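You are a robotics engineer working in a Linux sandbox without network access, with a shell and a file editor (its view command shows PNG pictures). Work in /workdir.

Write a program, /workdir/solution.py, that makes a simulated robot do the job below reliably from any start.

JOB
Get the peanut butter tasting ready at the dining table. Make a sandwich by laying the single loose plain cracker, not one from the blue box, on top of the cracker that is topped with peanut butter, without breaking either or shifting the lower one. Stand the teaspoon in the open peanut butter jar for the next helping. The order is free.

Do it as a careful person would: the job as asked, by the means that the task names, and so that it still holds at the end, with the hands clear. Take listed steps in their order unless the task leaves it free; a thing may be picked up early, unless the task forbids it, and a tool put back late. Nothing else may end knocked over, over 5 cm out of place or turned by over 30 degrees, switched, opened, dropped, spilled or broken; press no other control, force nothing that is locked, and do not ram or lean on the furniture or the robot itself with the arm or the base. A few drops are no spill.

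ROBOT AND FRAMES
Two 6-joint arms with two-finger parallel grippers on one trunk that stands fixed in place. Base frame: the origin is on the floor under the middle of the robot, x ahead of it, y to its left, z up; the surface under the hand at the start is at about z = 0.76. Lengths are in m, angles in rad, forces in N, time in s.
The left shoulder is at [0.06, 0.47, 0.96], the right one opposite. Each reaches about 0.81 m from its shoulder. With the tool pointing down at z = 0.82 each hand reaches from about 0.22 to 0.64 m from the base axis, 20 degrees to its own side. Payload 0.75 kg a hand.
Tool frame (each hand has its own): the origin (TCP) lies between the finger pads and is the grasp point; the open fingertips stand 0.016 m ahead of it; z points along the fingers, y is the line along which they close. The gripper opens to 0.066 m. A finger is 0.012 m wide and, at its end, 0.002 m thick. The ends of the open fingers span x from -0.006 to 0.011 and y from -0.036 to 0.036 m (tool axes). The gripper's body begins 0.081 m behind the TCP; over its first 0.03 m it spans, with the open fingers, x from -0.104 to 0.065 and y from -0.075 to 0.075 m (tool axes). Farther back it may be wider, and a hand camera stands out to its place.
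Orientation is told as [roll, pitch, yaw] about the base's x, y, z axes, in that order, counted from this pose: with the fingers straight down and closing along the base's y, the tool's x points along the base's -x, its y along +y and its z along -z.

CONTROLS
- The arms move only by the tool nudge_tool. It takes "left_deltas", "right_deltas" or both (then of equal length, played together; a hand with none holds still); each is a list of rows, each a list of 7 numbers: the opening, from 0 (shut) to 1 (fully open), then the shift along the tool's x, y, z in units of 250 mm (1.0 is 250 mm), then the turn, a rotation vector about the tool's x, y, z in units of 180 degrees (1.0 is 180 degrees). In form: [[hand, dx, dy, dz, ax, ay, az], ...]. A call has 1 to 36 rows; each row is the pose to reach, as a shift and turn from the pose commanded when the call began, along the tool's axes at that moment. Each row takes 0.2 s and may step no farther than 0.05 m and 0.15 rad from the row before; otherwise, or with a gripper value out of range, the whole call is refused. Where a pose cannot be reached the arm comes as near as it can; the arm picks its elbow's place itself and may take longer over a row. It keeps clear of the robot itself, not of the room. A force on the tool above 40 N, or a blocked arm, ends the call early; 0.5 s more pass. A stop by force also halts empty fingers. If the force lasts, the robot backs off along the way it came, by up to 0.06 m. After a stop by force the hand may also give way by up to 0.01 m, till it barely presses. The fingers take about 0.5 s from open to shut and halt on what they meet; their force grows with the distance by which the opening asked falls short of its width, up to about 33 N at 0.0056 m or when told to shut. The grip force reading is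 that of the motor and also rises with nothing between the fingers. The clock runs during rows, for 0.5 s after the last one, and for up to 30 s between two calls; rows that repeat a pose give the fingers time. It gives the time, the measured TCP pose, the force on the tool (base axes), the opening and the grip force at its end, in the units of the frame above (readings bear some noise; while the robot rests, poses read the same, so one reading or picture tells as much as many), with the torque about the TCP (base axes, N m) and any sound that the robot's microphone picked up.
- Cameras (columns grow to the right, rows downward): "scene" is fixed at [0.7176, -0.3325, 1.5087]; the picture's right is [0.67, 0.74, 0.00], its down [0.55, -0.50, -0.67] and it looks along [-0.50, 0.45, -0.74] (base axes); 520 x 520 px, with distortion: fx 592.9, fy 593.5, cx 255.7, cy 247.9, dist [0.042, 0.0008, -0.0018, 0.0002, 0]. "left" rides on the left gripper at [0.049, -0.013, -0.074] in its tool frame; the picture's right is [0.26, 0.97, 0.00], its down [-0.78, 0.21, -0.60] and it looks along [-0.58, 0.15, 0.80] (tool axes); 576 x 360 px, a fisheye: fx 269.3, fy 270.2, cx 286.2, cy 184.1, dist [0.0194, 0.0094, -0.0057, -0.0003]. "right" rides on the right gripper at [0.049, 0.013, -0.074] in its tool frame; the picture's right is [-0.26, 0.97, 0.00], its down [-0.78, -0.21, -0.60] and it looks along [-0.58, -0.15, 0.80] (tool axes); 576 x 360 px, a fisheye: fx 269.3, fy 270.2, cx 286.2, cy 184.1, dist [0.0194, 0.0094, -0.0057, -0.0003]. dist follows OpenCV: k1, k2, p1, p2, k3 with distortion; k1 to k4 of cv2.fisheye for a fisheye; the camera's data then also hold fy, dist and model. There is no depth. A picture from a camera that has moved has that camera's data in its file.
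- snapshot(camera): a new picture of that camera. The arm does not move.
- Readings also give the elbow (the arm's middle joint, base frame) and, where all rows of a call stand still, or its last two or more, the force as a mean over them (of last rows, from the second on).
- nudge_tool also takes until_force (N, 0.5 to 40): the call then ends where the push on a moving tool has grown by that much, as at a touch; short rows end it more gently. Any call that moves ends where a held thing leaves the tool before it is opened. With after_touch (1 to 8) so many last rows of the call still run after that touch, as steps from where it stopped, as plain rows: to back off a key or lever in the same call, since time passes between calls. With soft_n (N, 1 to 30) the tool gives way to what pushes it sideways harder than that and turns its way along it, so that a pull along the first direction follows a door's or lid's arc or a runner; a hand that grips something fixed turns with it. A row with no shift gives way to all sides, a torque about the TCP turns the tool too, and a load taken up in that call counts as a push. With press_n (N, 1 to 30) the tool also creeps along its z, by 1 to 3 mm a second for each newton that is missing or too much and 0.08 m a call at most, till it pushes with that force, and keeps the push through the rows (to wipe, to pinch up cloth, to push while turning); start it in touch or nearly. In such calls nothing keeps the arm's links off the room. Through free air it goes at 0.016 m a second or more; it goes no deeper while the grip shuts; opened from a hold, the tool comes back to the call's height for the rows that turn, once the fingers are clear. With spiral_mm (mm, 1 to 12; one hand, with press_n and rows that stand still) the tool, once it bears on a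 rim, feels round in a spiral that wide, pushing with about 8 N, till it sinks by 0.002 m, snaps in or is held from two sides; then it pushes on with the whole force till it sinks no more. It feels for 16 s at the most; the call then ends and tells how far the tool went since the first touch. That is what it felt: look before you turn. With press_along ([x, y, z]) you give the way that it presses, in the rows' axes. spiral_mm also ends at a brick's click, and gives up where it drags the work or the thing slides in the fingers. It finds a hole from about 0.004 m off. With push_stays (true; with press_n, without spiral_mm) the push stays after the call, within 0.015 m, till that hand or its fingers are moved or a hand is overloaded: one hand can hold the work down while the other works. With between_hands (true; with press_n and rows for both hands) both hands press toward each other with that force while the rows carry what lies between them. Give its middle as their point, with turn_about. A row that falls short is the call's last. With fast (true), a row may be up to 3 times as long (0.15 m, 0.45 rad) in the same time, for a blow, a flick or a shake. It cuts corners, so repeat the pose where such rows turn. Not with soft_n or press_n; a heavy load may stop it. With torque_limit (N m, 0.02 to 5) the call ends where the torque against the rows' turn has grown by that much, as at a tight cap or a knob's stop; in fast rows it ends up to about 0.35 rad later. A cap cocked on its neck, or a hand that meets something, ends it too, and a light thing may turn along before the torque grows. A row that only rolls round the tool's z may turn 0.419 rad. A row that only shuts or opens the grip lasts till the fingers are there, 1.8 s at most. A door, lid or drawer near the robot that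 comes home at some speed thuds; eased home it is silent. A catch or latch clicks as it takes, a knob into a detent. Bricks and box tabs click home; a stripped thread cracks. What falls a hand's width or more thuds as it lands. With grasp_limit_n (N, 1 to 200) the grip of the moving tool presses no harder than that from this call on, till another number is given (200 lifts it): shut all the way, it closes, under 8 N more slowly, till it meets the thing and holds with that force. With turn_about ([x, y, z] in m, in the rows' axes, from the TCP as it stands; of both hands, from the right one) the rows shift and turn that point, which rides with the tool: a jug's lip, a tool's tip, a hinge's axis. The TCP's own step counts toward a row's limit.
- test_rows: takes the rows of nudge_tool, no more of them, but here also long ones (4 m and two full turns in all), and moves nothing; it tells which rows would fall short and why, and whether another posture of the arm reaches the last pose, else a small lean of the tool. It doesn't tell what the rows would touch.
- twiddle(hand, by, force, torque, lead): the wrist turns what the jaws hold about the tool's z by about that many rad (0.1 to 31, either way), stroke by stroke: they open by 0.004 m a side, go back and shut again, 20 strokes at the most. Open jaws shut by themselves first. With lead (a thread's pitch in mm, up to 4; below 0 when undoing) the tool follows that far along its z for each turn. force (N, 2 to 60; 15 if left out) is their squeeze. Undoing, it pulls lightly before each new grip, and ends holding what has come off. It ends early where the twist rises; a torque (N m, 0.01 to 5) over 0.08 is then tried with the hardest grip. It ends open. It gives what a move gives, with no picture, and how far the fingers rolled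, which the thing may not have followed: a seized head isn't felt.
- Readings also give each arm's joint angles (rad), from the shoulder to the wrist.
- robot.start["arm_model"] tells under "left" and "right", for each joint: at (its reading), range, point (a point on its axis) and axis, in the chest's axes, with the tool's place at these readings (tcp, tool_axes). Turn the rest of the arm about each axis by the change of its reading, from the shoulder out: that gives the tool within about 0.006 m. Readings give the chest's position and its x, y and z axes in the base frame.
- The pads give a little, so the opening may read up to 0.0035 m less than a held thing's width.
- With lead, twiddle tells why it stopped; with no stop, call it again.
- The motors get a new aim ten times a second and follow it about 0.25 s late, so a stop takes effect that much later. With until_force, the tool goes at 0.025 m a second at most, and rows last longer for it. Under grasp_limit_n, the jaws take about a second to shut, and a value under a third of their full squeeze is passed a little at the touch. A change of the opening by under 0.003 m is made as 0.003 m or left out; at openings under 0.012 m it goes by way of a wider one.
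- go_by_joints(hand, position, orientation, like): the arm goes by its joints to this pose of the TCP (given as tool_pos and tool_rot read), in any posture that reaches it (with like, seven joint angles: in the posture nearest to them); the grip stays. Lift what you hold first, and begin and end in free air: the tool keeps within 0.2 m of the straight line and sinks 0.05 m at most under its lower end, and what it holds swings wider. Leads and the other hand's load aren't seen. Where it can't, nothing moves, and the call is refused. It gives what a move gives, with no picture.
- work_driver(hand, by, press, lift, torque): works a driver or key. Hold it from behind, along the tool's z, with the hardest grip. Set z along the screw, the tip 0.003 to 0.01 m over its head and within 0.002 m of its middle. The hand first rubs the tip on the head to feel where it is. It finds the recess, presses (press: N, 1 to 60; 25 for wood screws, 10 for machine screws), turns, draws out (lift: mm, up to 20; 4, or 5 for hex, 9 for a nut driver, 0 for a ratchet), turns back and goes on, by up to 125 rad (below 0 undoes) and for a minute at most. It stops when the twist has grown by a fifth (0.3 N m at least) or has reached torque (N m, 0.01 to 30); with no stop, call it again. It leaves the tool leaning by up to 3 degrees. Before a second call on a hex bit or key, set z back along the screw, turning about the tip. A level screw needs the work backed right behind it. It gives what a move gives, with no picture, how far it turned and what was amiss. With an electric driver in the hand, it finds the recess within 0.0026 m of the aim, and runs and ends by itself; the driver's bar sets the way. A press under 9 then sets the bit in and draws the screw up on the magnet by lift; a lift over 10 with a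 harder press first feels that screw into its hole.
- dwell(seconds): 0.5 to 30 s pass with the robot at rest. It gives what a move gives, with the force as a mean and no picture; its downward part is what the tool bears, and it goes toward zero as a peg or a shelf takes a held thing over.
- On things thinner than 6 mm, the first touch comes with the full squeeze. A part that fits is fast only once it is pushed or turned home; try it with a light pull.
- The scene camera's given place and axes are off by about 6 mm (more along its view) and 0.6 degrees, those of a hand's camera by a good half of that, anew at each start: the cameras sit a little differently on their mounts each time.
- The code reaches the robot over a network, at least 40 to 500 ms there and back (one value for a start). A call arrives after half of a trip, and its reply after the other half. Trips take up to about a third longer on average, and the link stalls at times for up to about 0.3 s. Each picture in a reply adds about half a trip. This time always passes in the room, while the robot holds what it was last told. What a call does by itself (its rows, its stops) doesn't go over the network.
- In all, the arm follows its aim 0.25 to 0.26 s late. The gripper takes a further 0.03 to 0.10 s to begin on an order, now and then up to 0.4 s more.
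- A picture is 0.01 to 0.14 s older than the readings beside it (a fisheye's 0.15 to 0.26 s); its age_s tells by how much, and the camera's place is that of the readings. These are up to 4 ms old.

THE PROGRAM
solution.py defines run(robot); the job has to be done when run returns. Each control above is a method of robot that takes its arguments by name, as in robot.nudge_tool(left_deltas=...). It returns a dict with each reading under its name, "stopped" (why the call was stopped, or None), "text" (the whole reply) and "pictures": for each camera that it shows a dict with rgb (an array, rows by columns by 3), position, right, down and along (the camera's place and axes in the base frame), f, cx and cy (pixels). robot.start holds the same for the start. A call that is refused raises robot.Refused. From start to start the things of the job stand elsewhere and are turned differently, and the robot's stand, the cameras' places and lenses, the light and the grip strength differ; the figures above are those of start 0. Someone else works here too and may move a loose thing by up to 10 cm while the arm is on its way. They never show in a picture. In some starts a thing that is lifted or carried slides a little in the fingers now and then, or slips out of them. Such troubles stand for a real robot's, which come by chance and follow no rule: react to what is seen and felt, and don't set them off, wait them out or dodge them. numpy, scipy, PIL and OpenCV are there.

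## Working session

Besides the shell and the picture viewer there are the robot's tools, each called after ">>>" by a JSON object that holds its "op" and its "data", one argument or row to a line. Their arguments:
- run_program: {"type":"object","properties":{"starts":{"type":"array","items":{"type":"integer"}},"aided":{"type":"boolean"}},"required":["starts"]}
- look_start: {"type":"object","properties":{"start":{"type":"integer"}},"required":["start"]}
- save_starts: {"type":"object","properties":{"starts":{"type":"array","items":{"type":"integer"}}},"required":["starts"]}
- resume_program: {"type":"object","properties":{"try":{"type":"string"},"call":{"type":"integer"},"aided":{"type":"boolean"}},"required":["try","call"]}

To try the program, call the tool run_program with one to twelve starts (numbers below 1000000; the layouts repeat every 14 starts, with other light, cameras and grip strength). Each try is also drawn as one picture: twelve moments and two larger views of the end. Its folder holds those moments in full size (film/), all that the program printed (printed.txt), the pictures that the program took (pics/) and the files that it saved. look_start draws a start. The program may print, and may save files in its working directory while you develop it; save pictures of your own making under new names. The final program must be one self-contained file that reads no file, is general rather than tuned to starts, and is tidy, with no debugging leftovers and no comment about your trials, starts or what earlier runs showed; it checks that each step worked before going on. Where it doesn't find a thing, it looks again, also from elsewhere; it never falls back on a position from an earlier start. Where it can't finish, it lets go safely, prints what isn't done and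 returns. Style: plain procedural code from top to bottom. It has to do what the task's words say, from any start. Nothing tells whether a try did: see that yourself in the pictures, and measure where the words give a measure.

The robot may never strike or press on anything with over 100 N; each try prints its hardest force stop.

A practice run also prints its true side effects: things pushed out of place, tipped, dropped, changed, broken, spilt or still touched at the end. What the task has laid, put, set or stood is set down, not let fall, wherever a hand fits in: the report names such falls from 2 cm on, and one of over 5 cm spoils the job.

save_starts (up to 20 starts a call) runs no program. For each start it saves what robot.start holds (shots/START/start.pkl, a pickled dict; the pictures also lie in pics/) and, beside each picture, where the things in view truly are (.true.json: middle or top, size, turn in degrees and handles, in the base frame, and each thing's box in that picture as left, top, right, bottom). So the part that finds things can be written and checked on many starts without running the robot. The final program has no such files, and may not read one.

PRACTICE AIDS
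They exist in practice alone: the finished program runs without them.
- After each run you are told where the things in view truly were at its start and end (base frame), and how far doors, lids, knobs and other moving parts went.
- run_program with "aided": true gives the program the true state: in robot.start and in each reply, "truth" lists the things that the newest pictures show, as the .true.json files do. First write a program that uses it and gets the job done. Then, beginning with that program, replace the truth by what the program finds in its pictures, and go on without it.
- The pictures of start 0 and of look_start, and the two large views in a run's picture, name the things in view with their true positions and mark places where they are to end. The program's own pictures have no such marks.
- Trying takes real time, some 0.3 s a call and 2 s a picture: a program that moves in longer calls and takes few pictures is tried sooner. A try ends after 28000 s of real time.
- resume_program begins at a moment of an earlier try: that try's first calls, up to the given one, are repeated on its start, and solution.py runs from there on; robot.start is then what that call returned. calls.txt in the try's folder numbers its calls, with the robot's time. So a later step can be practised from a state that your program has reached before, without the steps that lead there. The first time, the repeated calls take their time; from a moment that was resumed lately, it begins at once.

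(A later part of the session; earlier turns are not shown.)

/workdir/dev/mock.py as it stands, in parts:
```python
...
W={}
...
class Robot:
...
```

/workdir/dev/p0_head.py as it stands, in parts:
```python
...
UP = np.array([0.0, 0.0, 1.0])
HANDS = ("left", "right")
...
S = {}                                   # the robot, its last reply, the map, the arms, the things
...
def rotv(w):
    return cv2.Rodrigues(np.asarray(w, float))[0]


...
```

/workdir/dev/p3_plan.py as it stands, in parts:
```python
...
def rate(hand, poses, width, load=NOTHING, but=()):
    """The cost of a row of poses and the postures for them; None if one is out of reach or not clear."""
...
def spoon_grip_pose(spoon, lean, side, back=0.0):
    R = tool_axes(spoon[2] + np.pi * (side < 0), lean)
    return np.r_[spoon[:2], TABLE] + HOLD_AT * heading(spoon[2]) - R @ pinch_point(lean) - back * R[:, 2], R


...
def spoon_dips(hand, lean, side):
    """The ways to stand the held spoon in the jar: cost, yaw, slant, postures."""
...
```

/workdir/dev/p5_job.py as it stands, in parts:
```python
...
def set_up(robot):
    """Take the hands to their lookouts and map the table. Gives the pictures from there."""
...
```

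```bash
cd /workdir/dev; time python3 mock.py 100 240 0.5 2>&1 | cut -c1-1000 | tail -40
```

```text
    PLAN cracker ('right', array([368.,   0.])) | EV moved plain [ 0.295 -0.295] | EV slip [-0.193 -0.064] | PLAN cracker ('right', array([368.007,   0.   ])) | STOP [0.38, 0.77, 0.91, 0.96, 1.04] 24 | EV moved topped [ 0.529 -0.251] | STOP [0.15, 0.56, 0.81, 0.97, 1.34] 24 | EV let go [0.003 0.002] | PLAN spoon ('right', 27, 1) | EV moved spoon [0.376 0.059] | PLAN spoon None | Not done: the teaspoon is not seen standing in the jar.
131 FAIL {'plain': array([ 0.492, -0.258,  2.234,  0.016, -0.012, -0.16 ]), 'topped': array([ 0.494, -0.258, -2.478]), 'jar': array([ 0.378, -0.028,  1.484]), 'spoon': array([0.351, 0.056, 0.649])} 
    PLAN cracker ('right', array([358.,   0.])) | STOP [0.42, 0.59, 0.96, 1.07, 1.23] -52 | EV let go [-0.002  0.   ] | PLAN spoon ('left', 36, 1) | EV moved spoon [0.368 0.1  ] | PLAN spoon ('left', 27, 1) | DIP [60.  0.] | EV spoon down [0.351 0.056 0.649] | PLAN spoon None | Not done: the teaspoon is not seen standing in the jar.
133 FAIL {'plain': array([ 0.488, -0.154,  0.82 ,  0.016,  0.06 , -0.148]), 'topped': array([ 0.49 , -0.153, -0.75 ]), 'jar': array([ 0.347,  0.019, -0.279]), 'spoon': array([0.311, 0.096, 3.142])} 
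    PLAN cracker ('right', array([-18.,  15.])) | STOP [1.37, 1.54, 1.84, 1.85, 1.92] 47 | EV moved jar [0.347 0.019] | EV let go [-0.002 -0.001] | PLAN spoon None | Not done: the teaspoon is not seen standing in the jar.
134 FAIL {'plain': array([ 0.519, -0.218,  1.169,  0.016,  0.047, -0.153]), 'topped': array([ 0.524, -0.217, -1.972]), 'jar': array([ 0.329,  0.144, -1.169]), 'spoon': array([0.25 , 0.162, 5.442])} 
    PLAN cracker ('right', array([282., -12.])) | STOP [0.75, 0.86, 1.31, 1.42, 1.47] -113 | EV let go [0.007 0.001] | PLAN cracker ('right', array([247.003, -24.   ])) | STOP [0.66, 0.99, 1.29, 1.58, 1.59] -113 | EV let go [-0.005 -0.001] | PLAN spoon ('right', 12, -1) | DIP [100.  10.] | EV spoon down [0.25  0.162 5.442] | PLAN spoon None | Not done: the teaspoon is not seen standing in the jar.
137 FAIL {'plain': array([ 0.45 , -0.237, -0.174,  0.016, -0.117, -0.109]), 'topped': array([ 0.452, -0.238, -0.175]), 'jar': array([0.359, 0.013, 0.541]), 'spoon': array([0.351, 0.076, 2.897])} 
    PLAN cracker ('right', array([29.,  0.])) | STOP [0.3, 0.74, 0.75, 0.87, 0.97] -10 | EV moved topped [ 0.452 -0.238] | STOP [0.16, 0.39, 0.78, 0.78, 0.78] -10 | EV let go [-0.002  0.002] | PLAN spoon ('right', 8, 1) | DIP [280.  10.] | EV moved jar [0.359 0.013] | DIP [300.  10.] | EV spoon down [0.351 0.076 2.897] | PLAN spoon None | Not done: the teaspoon is not seen standing in the jar.
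142 FAIL {'plain': array([ 0.559, -0.204,  2.81 ,  0.016, -0.142, -0.074]), 'topped': array([ 0.561, -0.208, -0.332]), 'jar': array([ 0.43 ,  0.119, -1.71 ]), 'spoon': array([0.501, 0.12 , 2.188])} 
    PLAN cracker ('right', array([37.,  0.])) | EV moved plain [ 0.341 -0.23 ] | STOP [0.25, 0.51, 0.74, 0.78, 0.9] -19 | EV moved topped [ 0.561 -0.208] | STOP [0.46, 0.83, 0.99, 1.1, 1.19] -19 | EV let go [-0.002  0.004] | PLAN spoon ('left', 12, -1) | DIP [20. 10.] | EV spoon down [0.501 0.12  2.188] | PLAN spoon None | Not done: the teaspoon is not seen standing in the jar.
146 FAIL {'plain': array([ 0.536, -0.302,  2.182,  0.016, -0.114,  0.113]), 'topped': array([ 0.533, -0.305, -0.96 ]), 'jar': array([ 0.333, -0.091,  0.506]), 'spoon': array([ 0.255, -0.027,  0.96 ])} 
    PLAN cracker ('right', array([-16.,   0.])) | EV moved topped [ 0.533 -0.305] | STOP [0.22, 0.34, 0.74, 0.76, 0.98] -55 | STOP [0.13, 0.71, 0.8, 1.27, 1.38] -55 | EV slip [-0.004  0.028] | PLAN cracker ('right', array([278.945,   0.   ])) | STOP [0.25, 0.64, 0.89, 1.14, 1.2] -55 | EV let go [0.003 0.003] | PLAN spoon ('right', 8, 1) | EV moved spoon [ 0.255 -0.027] | PLAN spoon None | Not done: the teaspoon is not seen standing in the jar.
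157 FAIL {'plain': array([ 0.543, -0.184,  0.768,  0.016,  0.039,  0.155]), 'topped': array([ 0.538, -0.183, -0.803]), 'jar': array([0.385, 0.104, 2.845]), 'spoon': array([ 0.318,  0.011, -1.449])} 
    PLAN cracker ('right', array([366.,   0.])) | EV moved plain [ 0.439 -0.107] | STOP [0.21, 0.57, 0.75, 1.16, 1.27] -46 | EV let go [ 0.005 -0.001] | PLAN spoon ('left', 18, 1) | EV moved spoon [0.318 0.011] | PLAN spoon None | Not done: the teaspoon is not seen standing in the jar.
162 FAIL {'plain': array([ 0.491, -0.277,  1.169,  0.016,  0.077, -0.141]), 'topped': array([ 0.492, -0.276, -1.972]), 'jar': array([ 0.329,  0.144, -1.169]), 'spoon': array([0.399, 0.099, 4.84 ])} 
    PLAN cracker ('right', array([282., -12.])) | EV moved plain [ 0.519 -0.011] | PLAN cracker ('right', array([192., -24.])) | STOP [1.18, 1.33, 1.36, 1.83, 1.87] 157 | EV moved topped [ 0.492 -0.276] | STOP [0.65, 0.99, 1.16, 1.57, 1.57] 157 | EV let go [-0.001 -0.001] | PLAN spoon ('right', 12, -1) | DIP [100.  10.] | EV spoon down [0.399 0.099 4.84 ] | PLAN spoon None | Not done: the teaspoon is not seen standing in the jar.
171 FAIL {'plain': array([ 0.535, -0.181, -0.803,  0.016, -0.08 , -0.139]), 'topped': array([ 0.538, -0.183, -0.803]), 'jar': array([0.385, 0.104, 2.845]), 'spoon': array([ 0.335,  0.071, -1.449])} 
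    PLAN cracker ('right', array([366.,   0.])) | EV moved plain [ 0.391 -0.183] | STOP [0.42, 0.44, 0.94, 1.04, 1.42] -46 | EV let go [0.004 0.007] | PLAN cracker ('right', array([44.001, 28.   ])) | STOP [1.74, 1.87, 1.87, 2.06, 2.2] -46 | EV let go [0.008 0.002] | PLAN cracker ('right', array([224., -24.])) | STOP [0.79, 1.03, 1.47, 1.61, 1.92] 224 | EV slip [0.05  0.047] | PLAN cracker ('right', array([223.854, -24.   ])) | STOP [0.58, 1.12, 1.53, 1.78, 1.96] 224 | EV let go [-0.003  0.002] | PLAN spoon ('left', 18, 1) | EV moved spoon [0.335 0.071] | PLAN spoon None | Not done: the teaspoon is not seen standing in the jar.
172 FAIL {'plain': array([ 0.484, -0.227,  1.99 ,  0.016, -0.136, -0.084]), 'topped': array([ 0.486, -0.231, -2.723]), 'jar': array([ 0.377, -0.039,  2.915]), 'spoon': array([0.417, 0.033, 0.419])} 
    PLAN cracker ('right', array([368.,   0.])) | EV moved plain [ 0.34  -0.157] | PLAN cracker ('right', array([278.,   0.])) | STOP [0.37, 0.59, 0.95, 1.04, 1.12] -66 | EV let go [-0.002 -0.008] | PLAN cracker ('right', array([114.005,   0.   ])) | STOP [0.32, 0.45, 0.67, 0.78, 0.97] 114 | EV let go [-0.002  0.004] | PLAN spoon ('right', 27, 1) | EV moved spoon [0.417 0.033] | PLAN spoon None | Not done: the teaspoon is not seen standing in the jar.
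174 FAIL {'plain': array([ 0.502, -0.284, -2.531,  0.016,  0.097,  0.127]), 'topped': array([ 0.499, -0.282, -0.96 ]), 'jar': array([ 0.333, -0.091,  0.506]), 'spoon': array([0.284, 0.009, 0.96 ])} 
    PLAN cracker ('right', array([-16.,   0.])) | STOP [0.22, 0.34, 0.74, 0.76, 0.98] -55 | EV let go [ 0.003 -0.002] | PLAN spoon ('right', 8, 1) | EV moved spoon [0.284 0.009] | PLAN spoon None | Not done: the teaspoon is not seen standing in the jar.
175 FAIL {'plain': array([ 0.492, -0.153,  0.82 ,  0.016, -0.034,  0.156]), 'topped': array([ 0.49 , -0.153, -0.75 ]), 'jar': array([ 0.399, -0.012, -0.279]), 'spoon': array([0.356, 0.059, 3.142])} 
    PLAN cracker ('right', array([-18.,  15.])) | STOP [1.37, 1.54, 1.84, 1.85, 1.92] 47 | EV moved jar [ 0.399 -0.012] | EV let go [0.002 0.   ] | PLAN spoon ('left', 12, -1) | EV moved spoon [0.356 0.059] | PLAN spoon None | Not done: the teaspoon is not seen standing in the jar.
180 FAIL {'plain': array([ 0.522, -0.299, -1.012,  0.016, -0.159,  0.017]), 'topped': array([ 0.522, -0.303, -1.012]), 'jar': array([0.356, 0.072, 1.257]), 'spoon': array([0.294, 0.11 , 1.71 ])} 
    PLAN cracker ('right', array([0., 0.])) | STOP [0.52, 0.72, 1.05, 1.2, 1.36] -58 | EV let go [0.    0.004] | PLAN spoon ('right', 18, 1) | EV moved spoon [0.294 0.11 ] | PLAN spoon None | Not done: the teaspoon is not seen standing in the jar.
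194 FAIL {'plain': array([ 0.524, -0.3  , -1.012,  0.016, -0.141,  0.076]), 'topped': array([ 0.522, -0.303, -1.012]), 'jar': array([0.396, 0.143, 1.257]), 'spoon': array([0.339, 0.091, 4.665])} 
    PLAN cracker ('right', array([0., 0.])) | STOP [0.52, 0.72, 1.05, 1.2, 1.36] -58 | EV let go [0.002 0.003] | PLAN spoon ('right', 18, 1) | EV moved spoon [0.295 0.016] | PLAN spoon ('right', 36, 1) | DIP [200.   0.] | EV moved jar [0.396 0.143] | EV spoon down [0.339 0.091 4.665] | PLAN spoon None | Not done: the teaspoon is not seen standing in the jar.
195 FAIL {'plain': array([ 0.518, -0.243,  3.019,  0.016,  0.129,  0.094]), 'topped': array([ 0.517, -0.241,  3.019]), 'jar': array([ 0.332,  0.14 , -1.1  ]), 'spoon': array([0.354, 0.029, 5.757])} 
    PLAN cracker ('right', array([344.,   0.])) | EV moved plain [ 0.385 -0.181] | EV slip [-0.139  0.012] | STOP [0.17, 0.68, 0.79, 0.84, 1.11] 353 | EV moved topped [ 0.517 -0.241] | STOP [0.19, 0.48, 0.82, 0.87, 0.88] 353 | EV slip [-0.028 -0.004] | PLAN cracker ('right', array([  7.348, -12.   ])) | EV slip [-0.03  -0.001] | PLAN cracker ('right', array([  2.633, -12.   ])) | STOP [0.39, 0.85, 1.0, 1.1, 1.29] 353 | EV let go [ 0.001 -0.002] | PLAN spoon ('left', 8, 1) | EV moved spoon [ 0.314 -0.002] | PLAN spoon ('left', 18, 1) | EV spoon down [0.354 0.029 5.757] | PLAN spoon None | Not done: the teaspoon is not seen standing in the jar.
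209 FAIL {'plain': array([ 0.525, -0.187, -1.693,  0.016,  0.052, -0.151]), 'topped': array([ 0.527, -0.186,  3.019]), 'jar': array([ 0.332,  0.14 , -1.1  ]), 'spoon': array([0.283, 0.12 , 4.773])} 
    PLAN cracker ('right', array([344.,   0.])) | EV moved plain [ 0.471 -0.092] | PLAN cracker ('right', array([254.,   0.])) | STOP [0.44, 0.81, 0.92, 1.08, 1.3] 353 | EV let go [-0.002 -0.001] | PLAN spoon ('left', 8, 1) | EV moved spoon [0.285 0.012] | PLAN spoon ('left', 12, -1) | DIP [240.  10.] | EV spoon down [0.283 0.12  4.773] | PLAN spoon None | Not done: the teaspoon is not seen standing in the jar.
216 FAIL {'plain': array([ 0.499, -0.284, -2.531,  0.016,  0.16 , -0.01 ]), 'topped': array([ 0.499, -0.282, -0.96 ]), 'jar': array([ 0.303, -0.097,  0.506]), 'spoon': array([ 0.374, -0.17 ,  4.567])} 
    PLAN cracker ('right', array([-16.,   0.])) | STOP [0.22, 0.34, 0.74, 0.76, 0.98] -55 | EV let go [-0.    -0.002] | PLAN spoon ('right', 8, 1) | DIP [320.  10.] | EV moved jar [ 0.303 -0.097] | EV spoon down [ 0.324 -0.042  2.582] | PLAN spoon ('right', 36, 1) | EV spoon down [ 0.374 -0.17   4.567] | PLAN spoon None | Not done: the teaspoon is not seen standing in the jar.
229 FAIL {'plain': array([ 0.492, -0.259,  2.234,  0.016,  0.035, -0.156]), 'topped': array([ 0.494, -0.258, -2.478]), 'jar': array([ 0.404, -0.077,  1.484]), 'spoon': array([ 0.481, -0.043,  1.273])} 
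    PLAN cracker ('right', array([358.,   0.])) | STOP [0.42, 0.59, 0.96, 1.07, 1.23] -52 | EV let go [-0.002 -0.001] | PLAN spoon ('left', 36, 1) | EV moved spoon [0.48  0.129] | PLAN spoon ('left', 27, 1) | EV spoon down [0.507 0.113 1.414] | PLAN spoon ('left', 12, -1) | DIP [260.  10.] | EV moved jar [ 0.404 -0.077] | EV spoon down [ 0.481 -0.043  1.273] | PLAN spoon None | Not done: the teaspoon is not seen standing in the jar.
233 FAIL {'plain': array([ 0.55 , -0.313,  2.199,  0.016, -0.099,  0.125]), 'topped': array([ 0.548, -0.314, -0.942]), 'jar': array([0.485, 0.05 , 1.641]), 'spoon': array([ 0.463, -0.033, -1.134])} 
    PLAN cracker ('right', array([11.,  0.])) | EV moved plain [ 0.387 -0.228] | STOP [0.42, 0.57, 0.89, 1.04, 1.22] -54 | EV let go [ 0.006 -0.002] | PLAN cracker ('right', array([216.004, -12.   ])) | STOP [0.47, 0.62, 0.75, 0.86, 1.27] 216 | EV let go [0.002 0.001] | PLAN spoon ('left', 18, 1) | EV moved spoon [ 0.463 -0.033] | PLAN spoon None | Not done: the teaspoon is not seen standing in the jar.
113 / 140 calls 54.02857142857143 rows 700.2071428571429 NO 2
real	2m7.377s
user	4m12.121s
sys	0m0.110s
```

```bash
cd /workdir/dev; cat > c17.py <<'E'
import sys,pickle,collections
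sys.argv=['x','0','0','0']
exec(open('mock.py').read().split('import builtins')[0]); import builtins; P=builtins.print
res=pickle.load(open('/tmp/mock.pkl','rb')); bad=[r for r in res if not r[1]]
P(collections.Counter(tuple(sorted({o[:22] for o in r[4] if 'None' in o or 'Trace' in o or 'Not done' in o})) for r in bad))
def f(r):
    global HOLD_AT
    W.update({k:v for k,v in r[5].items()}); W.update({'held':None,'in':False,'move':[],'slip':0})
    set_up(Robot(pickle.load(open(f'/workdir/shots/{r[0]%42}/start.pkl','rb')),np.random.default_rng(0))); S['things']={k:v for k,v in r[5].items() if v is not None}
    if 'spoon' not in S['things']: return r[0],'no spoon'
    grips=[];full=[]
    for HOLD_AT in (-0.058,-0.044,-0.028,-0.01,0.005):
        for hand in HANDS:
            for side in (1,-1):
                for deg in (-34,-24,-14,0,10,18,27,36,45):
                    lean=np.radians(deg); rated=rate(hand,[spoon_grip_pose(S['things']['spoon'],lean,side,b) for b in (0,0.03)],0.03,but=('spoon',))
                    if rated:
                        grips.append((HOLD_AT,side,deg))
                        if HOLD_AT<-0.02 and len(full)<3 and spoon_dips(hand,lean,side): full.append((HOLD_AT,side,deg))
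    sp,j=S['things']['spoon'],S['things']['jar']
    return r[0],(rotv(-sp[2]*UP)@np.r_[j[:2]-sp[:2],0])[:2],len(grips),full or grips[:2]
with mp.Pool(2) as Q:
    for x in Q.map(f,bad,1): P(*x)
E
time python3 c17.py
```

```text
Counter({('Not done: the teaspoon', 'PLAN spoon None'): 27})
104 [-0.119 -0.181] 36 [(-0.058, -1, 27)]
105 [-0.059  0.081] 21 [(-0.058, -1, 45), (-0.044, -1, 36)]
113 [-0.071 -0.095] 53 [(-0.058, 1, 36), (-0.058, 1, 45), (-0.058, -1, 27)]
114 [-0.032  0.063] 4 [(-0.058, 1, 36), (-0.058, 1, 45), (-0.058, 1, 36)]
118 [-0.058 -0.137] 48 [(-0.058, -1, 27), (-0.058, -1, 27)]
119 [-0.073  0.05 ] 19 [(-0.028, 1, -24), (-0.028, -1, 18)]
125 [-0.044 -0.066] 8 [(-0.01, -1, 27), (-0.01, -1, 36)]
130 [-0.039 -0.09 ] 20 [(-0.058, 1, 27), (-0.058, 1, 27), (-0.044, 1, 36)]
131 [-0.029 -0.083] 10 [(-0.058, 1, 27), (-0.058, 1, 27)]
133 [-0.036  0.077] 11 [(-0.058, 1, 36)]
134 [0.066 0.047] 1 [(0.005, 1, 10)]
137 [-0.023  0.059] 2 [(0.005, -1, 36), (0.005, -1, 45)]
142 [0.041 0.059] 0 []
146 [-0.007 -0.101] 17 [(-0.028, -1, 45), (-0.01, 1, -24)]
157 [-0.084  0.078] 41 [(-0.058, -1, 36), (-0.058, -1, 45)]
162 [-0.053 -0.064] 13 [(-0.028, -1, 45), (-0.01, 1, -24)]
171 [-0.026  0.054] 4 [(-0.058, 1, 36), (-0.058, 1, 45)]
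172 [-0.066 -0.049] 8 [(-0.028, -1, 27), (-0.01, 1, -24)]
174 [-0.054 -0.097] 39 [(-0.058, 1, -24), (-0.058, -1, 36)]
175 [-0.043  0.071] 22 [(-0.028, -1, 45), (-0.028, -1, 45)]
180 [-0.047 -0.056] 9 [(-0.01, -1, 27), (-0.01, -1, 36)]
194 [-0.055  0.055] 21 [(-0.028, -1, 45), (-0.028, -1, 45)]
195 [-0.075  0.085] 31 [(-0.058, -1, 36), (-0.044, 1, -24)]
209 [-0.017  0.05 ] 4 [(-0.058, 1, 27), (-0.058, 1, 36), (-0.058, 1, 45)]
216 [-0.062 -0.081] 21 [(-0.058, -1, 45), (-0.044, -1, 36)]
229 [-0.055  0.064] 0 []
233 [-0.066  0.055] 16 [(-0.028, -1, 27), (-0.028, -1, 36)]
real	0m7.895s
user	0m15.385s
sys	0m0.082s
```

```bash
cd /workdir/dev; sed -i 's/full or grips\[:2\]/full or "-"/; s/(-34,-24,-14,0,10,18,27,36,45)/(-34,-24,-14,0,10,18,27,38)/' c17.py; python3 c17.py | cut -c1-110
```

```text
Counter({('Not done: the teaspoon', 'PLAN spoon None'): 27})
104 [-0.119 -0.181] 31 [(-0.058, -1, 27)]
105 [-0.059  0.081] 14 -
113 [-0.071 -0.095] 44 [(-0.058, 1, 38), (-0.058, -1, 27)]
114 [-0.032  0.063] 2 [(-0.058, 1, 38), (-0.058, 1, 38)]
118 [-0.058 -0.137] 43 [(-0.058, -1, 27), (-0.058, -1, 27)]
119 [-0.073  0.05 ] 16 -
125 [-0.044 -0.066] 6 -
130 [-0.039 -0.09 ] 16 [(-0.058, 1, 27), (-0.058, 1, 27), (-0.044, 1, 38)]
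131 [-0.029 -0.083] 7 [(-0.058, 1, 27), (-0.058, 1, 27)]
133 [-0.036  0.077] 6 [(-0.058, 1, 38)]
134 [0.066 0.047] 1 -
137 [-0.023  0.059] 1 -
142 [0.041 0.059] 0 -
146 [-0.007 -0.101] 14 -
157 [-0.084  0.078] 36 -
162 [-0.053 -0.064] 10 -
171 [-0.026  0.054] 2 [(-0.058, 1, 38)]
172 [-0.066 -0.049] 8 -
174 [-0.054 -0.097] 34 -
175 [-0.043  0.071] 16 -
180 [-0.047 -0.056] 7 -
194 [-0.055  0.055] 18 -
195 [-0.075  0.085] 31 -
209 [-0.017  0.05 ] 3 [(-0.058, 1, 27), (-0.058, 1, 38), (-0.058, -1, -24)]
216 [-0.062 -0.081] 16 -
229 [-0.055  0.064] 0 -
233 [-0.066  0.055] 13 -
```

```bash
cd /workdir && ls && ls dev && wc -l solution.py dev/p*.py && cat dev/build.sh && cat sum.py
```

```text
__pycache__
dev
dev_c3_backup
last.sh
pics
runs
shots
solution.py
start0
sum.py
summ.py
a1.py
a10.py
a11.py
a12.py
a13.py
a14.py
a2.py
a3.py
a4.py
a5.py
a6.py
a7.py
a8.py
a9.py
b1.py
b10.py
b2.py
b3.py
b4.py
b5.py
b6.py
b7.py
b8.py
b9.py
base.py
build.sh
c1.py
c10.py
c11.py
c12.py
c13.py
c14.py
c15.py
c16.py
c17.py
c2.py
c3.py
c4.py
c5.py
c6.py
c7.py
c8.py
c9.py
cal.pkl
cal2.pkl
det.py
det2.py
devwrap.py
e1.py
e2.py
e3.py
e4.py
e5.py
e6.py
geo.py
handles.pkl
loc.py
mkcal.py
mock.py
mont.py
p0_head.py
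p1_map.py
p1_old.txt
p2_arm.py
p3_plan.py
p4_find.py
p5_job.py
p5_old.txt
pics.py
stand.pkl
views.pkl
  1489 solution.py
   130 dev/p0_head.py
   161 dev/p1_map.py
   203 dev/p2_arm.py
   237 dev/p3_plan.py
   281 dev/p4_find.py
   428 dev/p5_job.py
     9 dev/pics.py
  2938 total
#!/bin/bash
cd /workdir/dev; cat p0_head.py p1_map.py p2_arm.py p3_plan.py p4_find.py p5_job.py devwrap.py > ../solution.py; python3 -m py_compile ../solution.py
import sys,glob,re,pickle,os
import numpy as np
np.set_printoptions(precision=1,suppress=True)
for d in sorted(sum([glob.glob(f'/workdir/runs/{a}_*') for a in sys.argv[1:]],[]),key=lambda d:(d.split('/')[-1][:3],int(d.split('start')[-1]))):
    t=open(d+'/dbg.txt').read() if os.path.exists(d+'/dbg.txt') else ''
    print('==',d.split('/')[-1],open(d+'/printed.txt').read().strip()[-300:])
    for l in t.split('\n'):
        if re.search(r'PLAN|STOPPED|NO |grip|held|inhand|sandwich|DIP|SOUND|NOTE',l): print('  ',l.replace('np.float64','').replace('true in tool','')[:150])
    fin=[l for l in t.split('\n') if 'TRUTH' in l][-4:]
    try:
        c=[np.array(eval(re.search(r'centre=(\[.*?\])',l).group(1))) for l in fin]; ti=[re.search(r'tilt=(\d+)',l).group(1) for l in fin]
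        print('   END cracker',(c[0]-c[1])*1000,ti[0],'spoon',(c[2]-c[3])*1000,ti[2],ti[3],fin[-1].split()[0])
    except Exception as e: print('   END ?')
```

```bash
cd /workdir/dev && cat p0_head* p1_map* 
```

```text
import cv2
import numpy as np
from scipy.optimize import least_squares, minimize
from scipy.spatial.distance import cdist
from scipy.spatial.transform import Rotation

TABLE = 0.76
UP = np.array([0.0, 0.0, 1.0])
HANDS = ("left", "right")
OTHER = dict(left="right", right="left")
JOINTS = [0, 1, 3, 4, 5, 6]              # the six moving joints among the seven readings
FULL_OPEN = 0.066
TIP = np.array([0.0037, 0.0, 0.016])     # middle of the fingertips in the tool frame
WRIST = np.array([0.0, 0.0, -0.2])       # where the three wrist axes meet, in the tool frame

S = {}                                   # the robot, its last reply, the map, the arms, the things


# ---------------------------------------------------------------- geometry

def rotv(w):
    return cv2.Rodrigues(np.asarray(w, float))[0]


def vrot(R):
    v = np.array([R[2, 1] - R[1, 2], R[0, 2] - R[2, 0], R[1, 0] - R[0, 1]]) / 2
    sine, cosine = np.linalg.norm(v), (np.trace(R) - 1) / 2
    if cosine < -0.9:
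        return Rotation.from_matrix(R).as_rotvec()
    return v * np.arctan2(sine, cosine) / max(sine, 1e-12)


def cross(a, b):
    return a[..., [1, 2, 0]] * b[..., [2, 0, 1]] - a[..., [2, 0, 1]] * b[..., [1, 2, 0]]


def wrap(angle, period=2 * np.pi):
    return (angle + period / 2) % period - period / 2


def apart(a, b):
    """The distance between two places, seen from above."""
    return np.hypot(a[0] - b[0], a[1] - b[1])


def tidy_rotation(M):
    return Rotation.from_matrix(M).as_matrix()


def heading(yaw):
    return np.array([np.cos(yaw), np.sin(yaw), 0.0])


def tool_axes(yaw, lean=0.0):
    """Fingers down with the camera looking toward yaw; lean swings the fingers that way."""
    return rotv(yaw * UP) @ rotv([0, -lean, 0]) @ np.diag([-1.0, 1.0, -1.0])


def camera_of(picture):
    axes = np.array([picture["right"], picture["down"], picture["along"]]).T
    return dict(p=np.array(picture["position"], float), R=tidy_rotation(axes),
                f=np.array([picture["f"], picture["fy"]]), c=np.array([picture["cx"], picture["cy"]]),
                dist=np.array(picture["dist"]), fisheye=picture["model"] == "fisheye",
                rgb=picture["rgb"].astype(np.float32))


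def shifted(cam, x):
    return dict(cam, p=cam["p"] + x[:3], R=rotv(x[3:]) @ cam["R"])


def project(cam, points):
    X = (np.asarray(points, float) - cam["p"]) @ cam["R"]
    k = cam["dist"]
    if cam["fisheye"]:
        r = np.hypot(X[..., 0], X[..., 1]) + 1e-12
        t = np.arctan2(r, X[..., 2])
        t2 = np.minimum(t, 1.4) ** 2
        xy = X[..., :2] * (t * (1 + t2 * (k[0] + t2 * (k[1] + t2 * (k[2] + t2 * k[3])))) / r)[..., None]
    else:
        z = np.maximum(X[..., 2], 1e-3)
        x, y = X[..., 0] / z, X[..., 1] / z
        r2 = np.minimum(x * x + y * y, 2.0)
        g = 1 + r2 * (k[0] + r2 * (k[1] + r2 * k[4]))
        xy = np.stack([x * g + 2 * k[2] * x * y + k[3] * (r2 + 2 * x * x),
                       y * g + 2 * k[3] * x * y + k[2] * (r2 + 2 * y * y)], -1)
    return xy * cam["f"] + cam["c"]


def in_picture(cam, uv):
    rows, cols = cam["rgb"].shape[:2]
    inside = (uv[..., 0] > 1) & (uv[..., 0] < cols - 2) & (uv[..., 1] > 1) & (uv[..., 1] < rows - 2)
    if cam["fisheye"]:
        inside &= np.linalg.norm((uv - cam["c"]) / cam["f"], axis=-1) < 1.08
    return inside


def rays_to(cam, points):
    d = points - cam["p"]
    return d / np.linalg.norm(d, axis=1, keepdims=True) @ cam["R"]


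def top_view(cam, win, z, image=None):
    """The picture as seen from straight above on the level z: rows along x, columns along y."""
    x0, y0, nx, ny, res = win
    X, Y = np.meshgrid(x0 + res * np.arange(nx), y0 + res * np.arange(ny), indexing="ij")
    uv = project(cam, np.stack([X, Y, np.full_like(X, z)], -1)).astype(np.float32)
    image = cam["rgb"] if image is None else image
    view = cv2.remap(image, uv[..., 0], uv[..., 1], cv2.INTER_LINEAR, borderMode=cv2.BORDER_REPLICATE)
    return view, in_picture(cam, uv)


def sample(image, uv):
    flat = uv.reshape(-1, uv.shape[-2], 2).astype(np.float32)
    parts = [cv2.remap(image, flat[i:i + 30000], None, cv2.INTER_LINEAR, borderMode=cv2.BORDER_REPLICATE)
             for i in range(0, len(flat), 30000)]
    return np.concatenate(parts).reshape(uv.shape[:-1] + image.shape[2:])


def blur(image, sigma):
    return cv2.GaussianBlur(image, (0, 0), sigma)


def disc(radius):
    return cv2.getStructuringElement(cv2.MORPH_ELLIPSE, (2 * radius + 1, 2 * radius + 1))


def ramp(value, low, high):
    return np.clip((value - low) / (high - low), 0, 1)


# ---------------------------------------------------------------- where a camera truly is
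# The joint readings are some degrees off, so every hand picture is matched with a map of the
# print on the table, which is made from the first pictures.

MAP = (0.05, -0.75, 640, 1000, 0.0015)
PATCH = 14


def print_view(cam):
    view, seen = top_view(cam, MAP, TABLE)
    grey = np.log(0.6 * view[..., 2] + 0.4 * view[..., 1] + 25)
    return (blur(grey, 0.8) - blur(grey, 3.5)) * seen, seen, view


def map_points(cells):
    return np.c_[MAP[0] + MAP[4] * cells[:, 0], MAP[1] + MAP[4] * cells[:, 1], np.full(len(cells), TABLE)]


def steep(cam, points, least):
    return cam["p"][2] - TABLE > least * np.linalg.norm(points - cam["p"], axis=1)


def add_marks(marks, cam):
    """The marks, and with them the spots on the cloth that this picture shows beyond them."""
    detail, seen, view = print_view(cam)
    light = view.mean(2)
    cloth = ((light > 0.45 * np.percentile(light[seen], 85)) & seen).astype(np.uint8)
    cloth = cv2.erode(cv2.morphologyEx(cloth, cv2.MORPH_CLOSE, disc(11)) * seen, disc(12))
    corner = blur(cv2.cornerMinEigenVal(detail, 9), 3) * cloth
    peaks = np.argwhere((corner == cv2.dilate(corner, disc(8))) & (corner > 2.5 * np.median(corner[cloth > 0])))
    marks = list(marks)
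    for i, j in peaks[steep(cam, map_points(peaks), 0.45)]:
        if min(i, j, MAP[2] - i, MAP[3] - j) > 60 and all(np.hypot(i - a, j - b) > 9 for a, b, _ in marks):
            marks.append((i, j, detail[i - PATCH:i + PATCH + 1, j - PATCH:j + PATCH + 1].copy()))
    return marks


def mark_points(marks):
    return map_points(np.array([mark[:2] for mark in marks]).reshape(-1, 2))


def match_marks(marks, cam, reach, least):
    """The numbers of the marks that are found, the camera's rays to them, and their likeness."""
    detail, seen, _ = print_view(cam)
    found, span = [], PATCH + reach
    for k in np.flatnonzero(steep(cam, mark_points(marks), 0.33)):
        i, j, patch = marks[k]
        if not seen[i, j]:
            continue
        s = cv2.matchTemplate(detail[i - span:i + span + 1, j - span:j + span + 1], patch, cv2.TM_CCOEFF_NORMED)
        a, b = np.array(np.unravel_index(np.argmax(s[1:-1, 1:-1]), (2 * reach - 1,) * 2)) + 1
        if s[a, b] > least and s[a, b] == s.max():
            fine = [np.clip((hi - lo) / (4 * s[a, b] - 2 * hi - 2 * lo + 1e-9), -1, 1)
                    for lo, hi in ((s[a - 1, b], s[a + 1, b]), (s[a, b - 1], s[a, b + 1]))]
            found.append([k, i + a + fine[0] - reach, j + b + fine[1] - reach, s[a, b]])
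    found = np.array(found).reshape(-1, 4)
    return found[:, 0].astype(int), rays_to(cam, map_points(found[:, 1:3])), found[:, 3]


def landing(cam, rays):
    """Where the rays meet the table, and the error that is to be expected there."""
    d = rays @ cam["R"].T
    height = cam["p"][2] - TABLE
    length = height / np.maximum(-d[:, 2:], 0.05)
    return (cam["p"] + d * length)[:, :2], 0.0005 + 0.0012 * length ** 2 / height


def mark_errors(cam, points, rays):
    places, spread = landing(cam, rays)
    return (places - points[:, :2]) / spread


def locate(marks, cam, doubt):
    """The shift and turn, with the covariance doubt beforehand, that fit a picture to the map."""
    weight = np.linalg.inv(np.linalg.cholesky(doubt))
    rng = np.random.default_rng(0)
    x = np.zeros(6)

    def fit(use, start):
        return least_squares(lambda v: np.r_[mark_errors(shifted(cam, v), points[use], rays[use]).ravel(), weight @ v],
                             start, method="lm", x_scale=np.sqrt(np.diag(doubt)))

    def misses(v):
        return np.linalg.norm(mark_errors(shifted(cam, v), points, rays), axis=1)

    first = 36 if np.trace(doubt[3:, 3:]) > 0.002 else 14
    for reach, least, limit, draws in ((first, 0.5, 5.0, 40), (7, 0.6, 3.0, 12), (4, 0.65, 2.5, 8)):
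        numbers, rays, like = match_marks(marks, shifted(cam, x), reach, least)
        points = mark_points(marks)[numbers]
        if len(points) < 4:
            return None
        odds = like ** 6 / np.sum(like ** 6)
        trials = [fit(rng.choice(len(points), 3, False, odds), x).x for _ in range(draws)]
        x = min(trials, key=lambda v: np.sum(np.minimum(misses(v) / limit, 1) ** 2) + 0.1 * np.sum((weight @ v) ** 2))
        for _ in range(2):
            good = misses(x) < limit
            if good.sum() < 4:
                return None
            result = fit(good, x)
            x = result.x
    return dict(x=x, doubt=np.linalg.inv(result.jac.T @ result.jac), points=points[good], rays=rays[good])


def make_map(cams):
    """The cameras, shifted till they agree on the table, and the marks on which they then agree."""
    spreads = np.r_[[0.004] * 3, [0.01] * 3, np.tile([0.015] * 3 + [0.03] * 3, len(cams) - 1)]
    for reach in (12, 6, 4):
        marks = []
        for cam in cams:
            marks = add_marks(marks, cam)
        matches = [match_marks(marks, cam, reach, 0.65) for cam in cams]
        numbers = np.concatenate([match[0] for match in matches])

        def errors(x):
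            landings = [landing(shifted(cam, v), match[1]) for cam, v, match in zip(cams, x.reshape(-1, 6), matches)]
            places, spread = (np.concatenate(part) for part in zip(*landings))
            sums = [np.bincount(numbers, part / spread[:, 0] ** 2)[numbers] for part in (*places.T, 1)]
            return (places - np.c_[sums[0], sums[1]] / sums[2][:, None]) / spread

        def residuals(x):
            e = errors(x)
            return np.r_[x / spreads, (2 * e / (1 + np.sum(e * e, 1, keepdims=True) / (reach / 8) ** 2) ** 0.35).ravel()]

        x = np.zeros(len(spreads))
        if reach > 4:
            x = least_squares(residuals, x, x_scale=spreads, method="lm", ftol=1e-4).x
            cams = [shifted(cam, v) for cam, v in zip(cams, x.reshape(-1, 6))]
    votes = np.bincount(numbers, np.linalg.norm(errors(x), axis=1) < 1.0, len(marks))
    return cams, [mark for mark, count in zip(marks, votes) if count >= 2]


def mount_of(hand, picture):
    """The hand camera's pose in the tool frame, fitted to the outlines of the open fingertips."""
    side = 1 if hand == "right" else -1
    axes = [[-0.2562 * side, 0.9666, 0], [-0.7755, -0.2055 * side, -0.5969], [-0.577, -0.153 * side, 0.8023]]
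    cam = dict(camera_of(picture), p=np.array([0.0486, 0.0129 * side, -0.0738]), R=tidy_rotation(np.array(axes).T))
    points, along = [], []
    for s in (-1, 1):
        corners = np.array([[0.0123, s * 0.0438, -0.004], [0.0089, s * 0.033, 0.016],
                            [-0.0015, s * 0.033, 0.016], [-0.0051, s * 0.033, -0.004]])
        for a, b in zip(corners, corners[1:]):
            points += [a + t * (b - a) for t in np.linspace(0.15, 0.85, 8)]
            along += [0.01 * s * (b - a)] * 8
    points, along = np.array(points), np.array(along)

    def contrast(offsets, grey, gap):
        uv = project(cam, points - offsets)
        t = project(cam, points + along - offsets) - uv
        out = gap * t[..., ::-1] * [-1, 1] / np.linalg.norm(t, axis=-1, keepdims=True)
        return (sample(grey, uv + out) - sample(grey, uv - out)).mean(-1)

    grey = cam["rgb"].mean(2)
    steps = np.arange(-12, 13) * 0.001
    grid = np.stack(np.meshgrid(steps, steps, steps[::2]), -1).reshape(-1, 1, 3)
    offset = grid[np.argmax(contrast(grid, blur(np.sqrt(grey), 1.5), 3.0)), 0]
    sharp = blur(grey, 0.8)
    offset = minimize(lambda o: -contrast(o, sharp, 1.2), offset, method="Nelder-Mead",
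                      options=dict(initial_simplex=offset + 0.0007 * np.r_[np.zeros((1, 3)), np.eye(3)], xatol=2e-5)).x
    return cam["p"] + offset, cam["R"]
```

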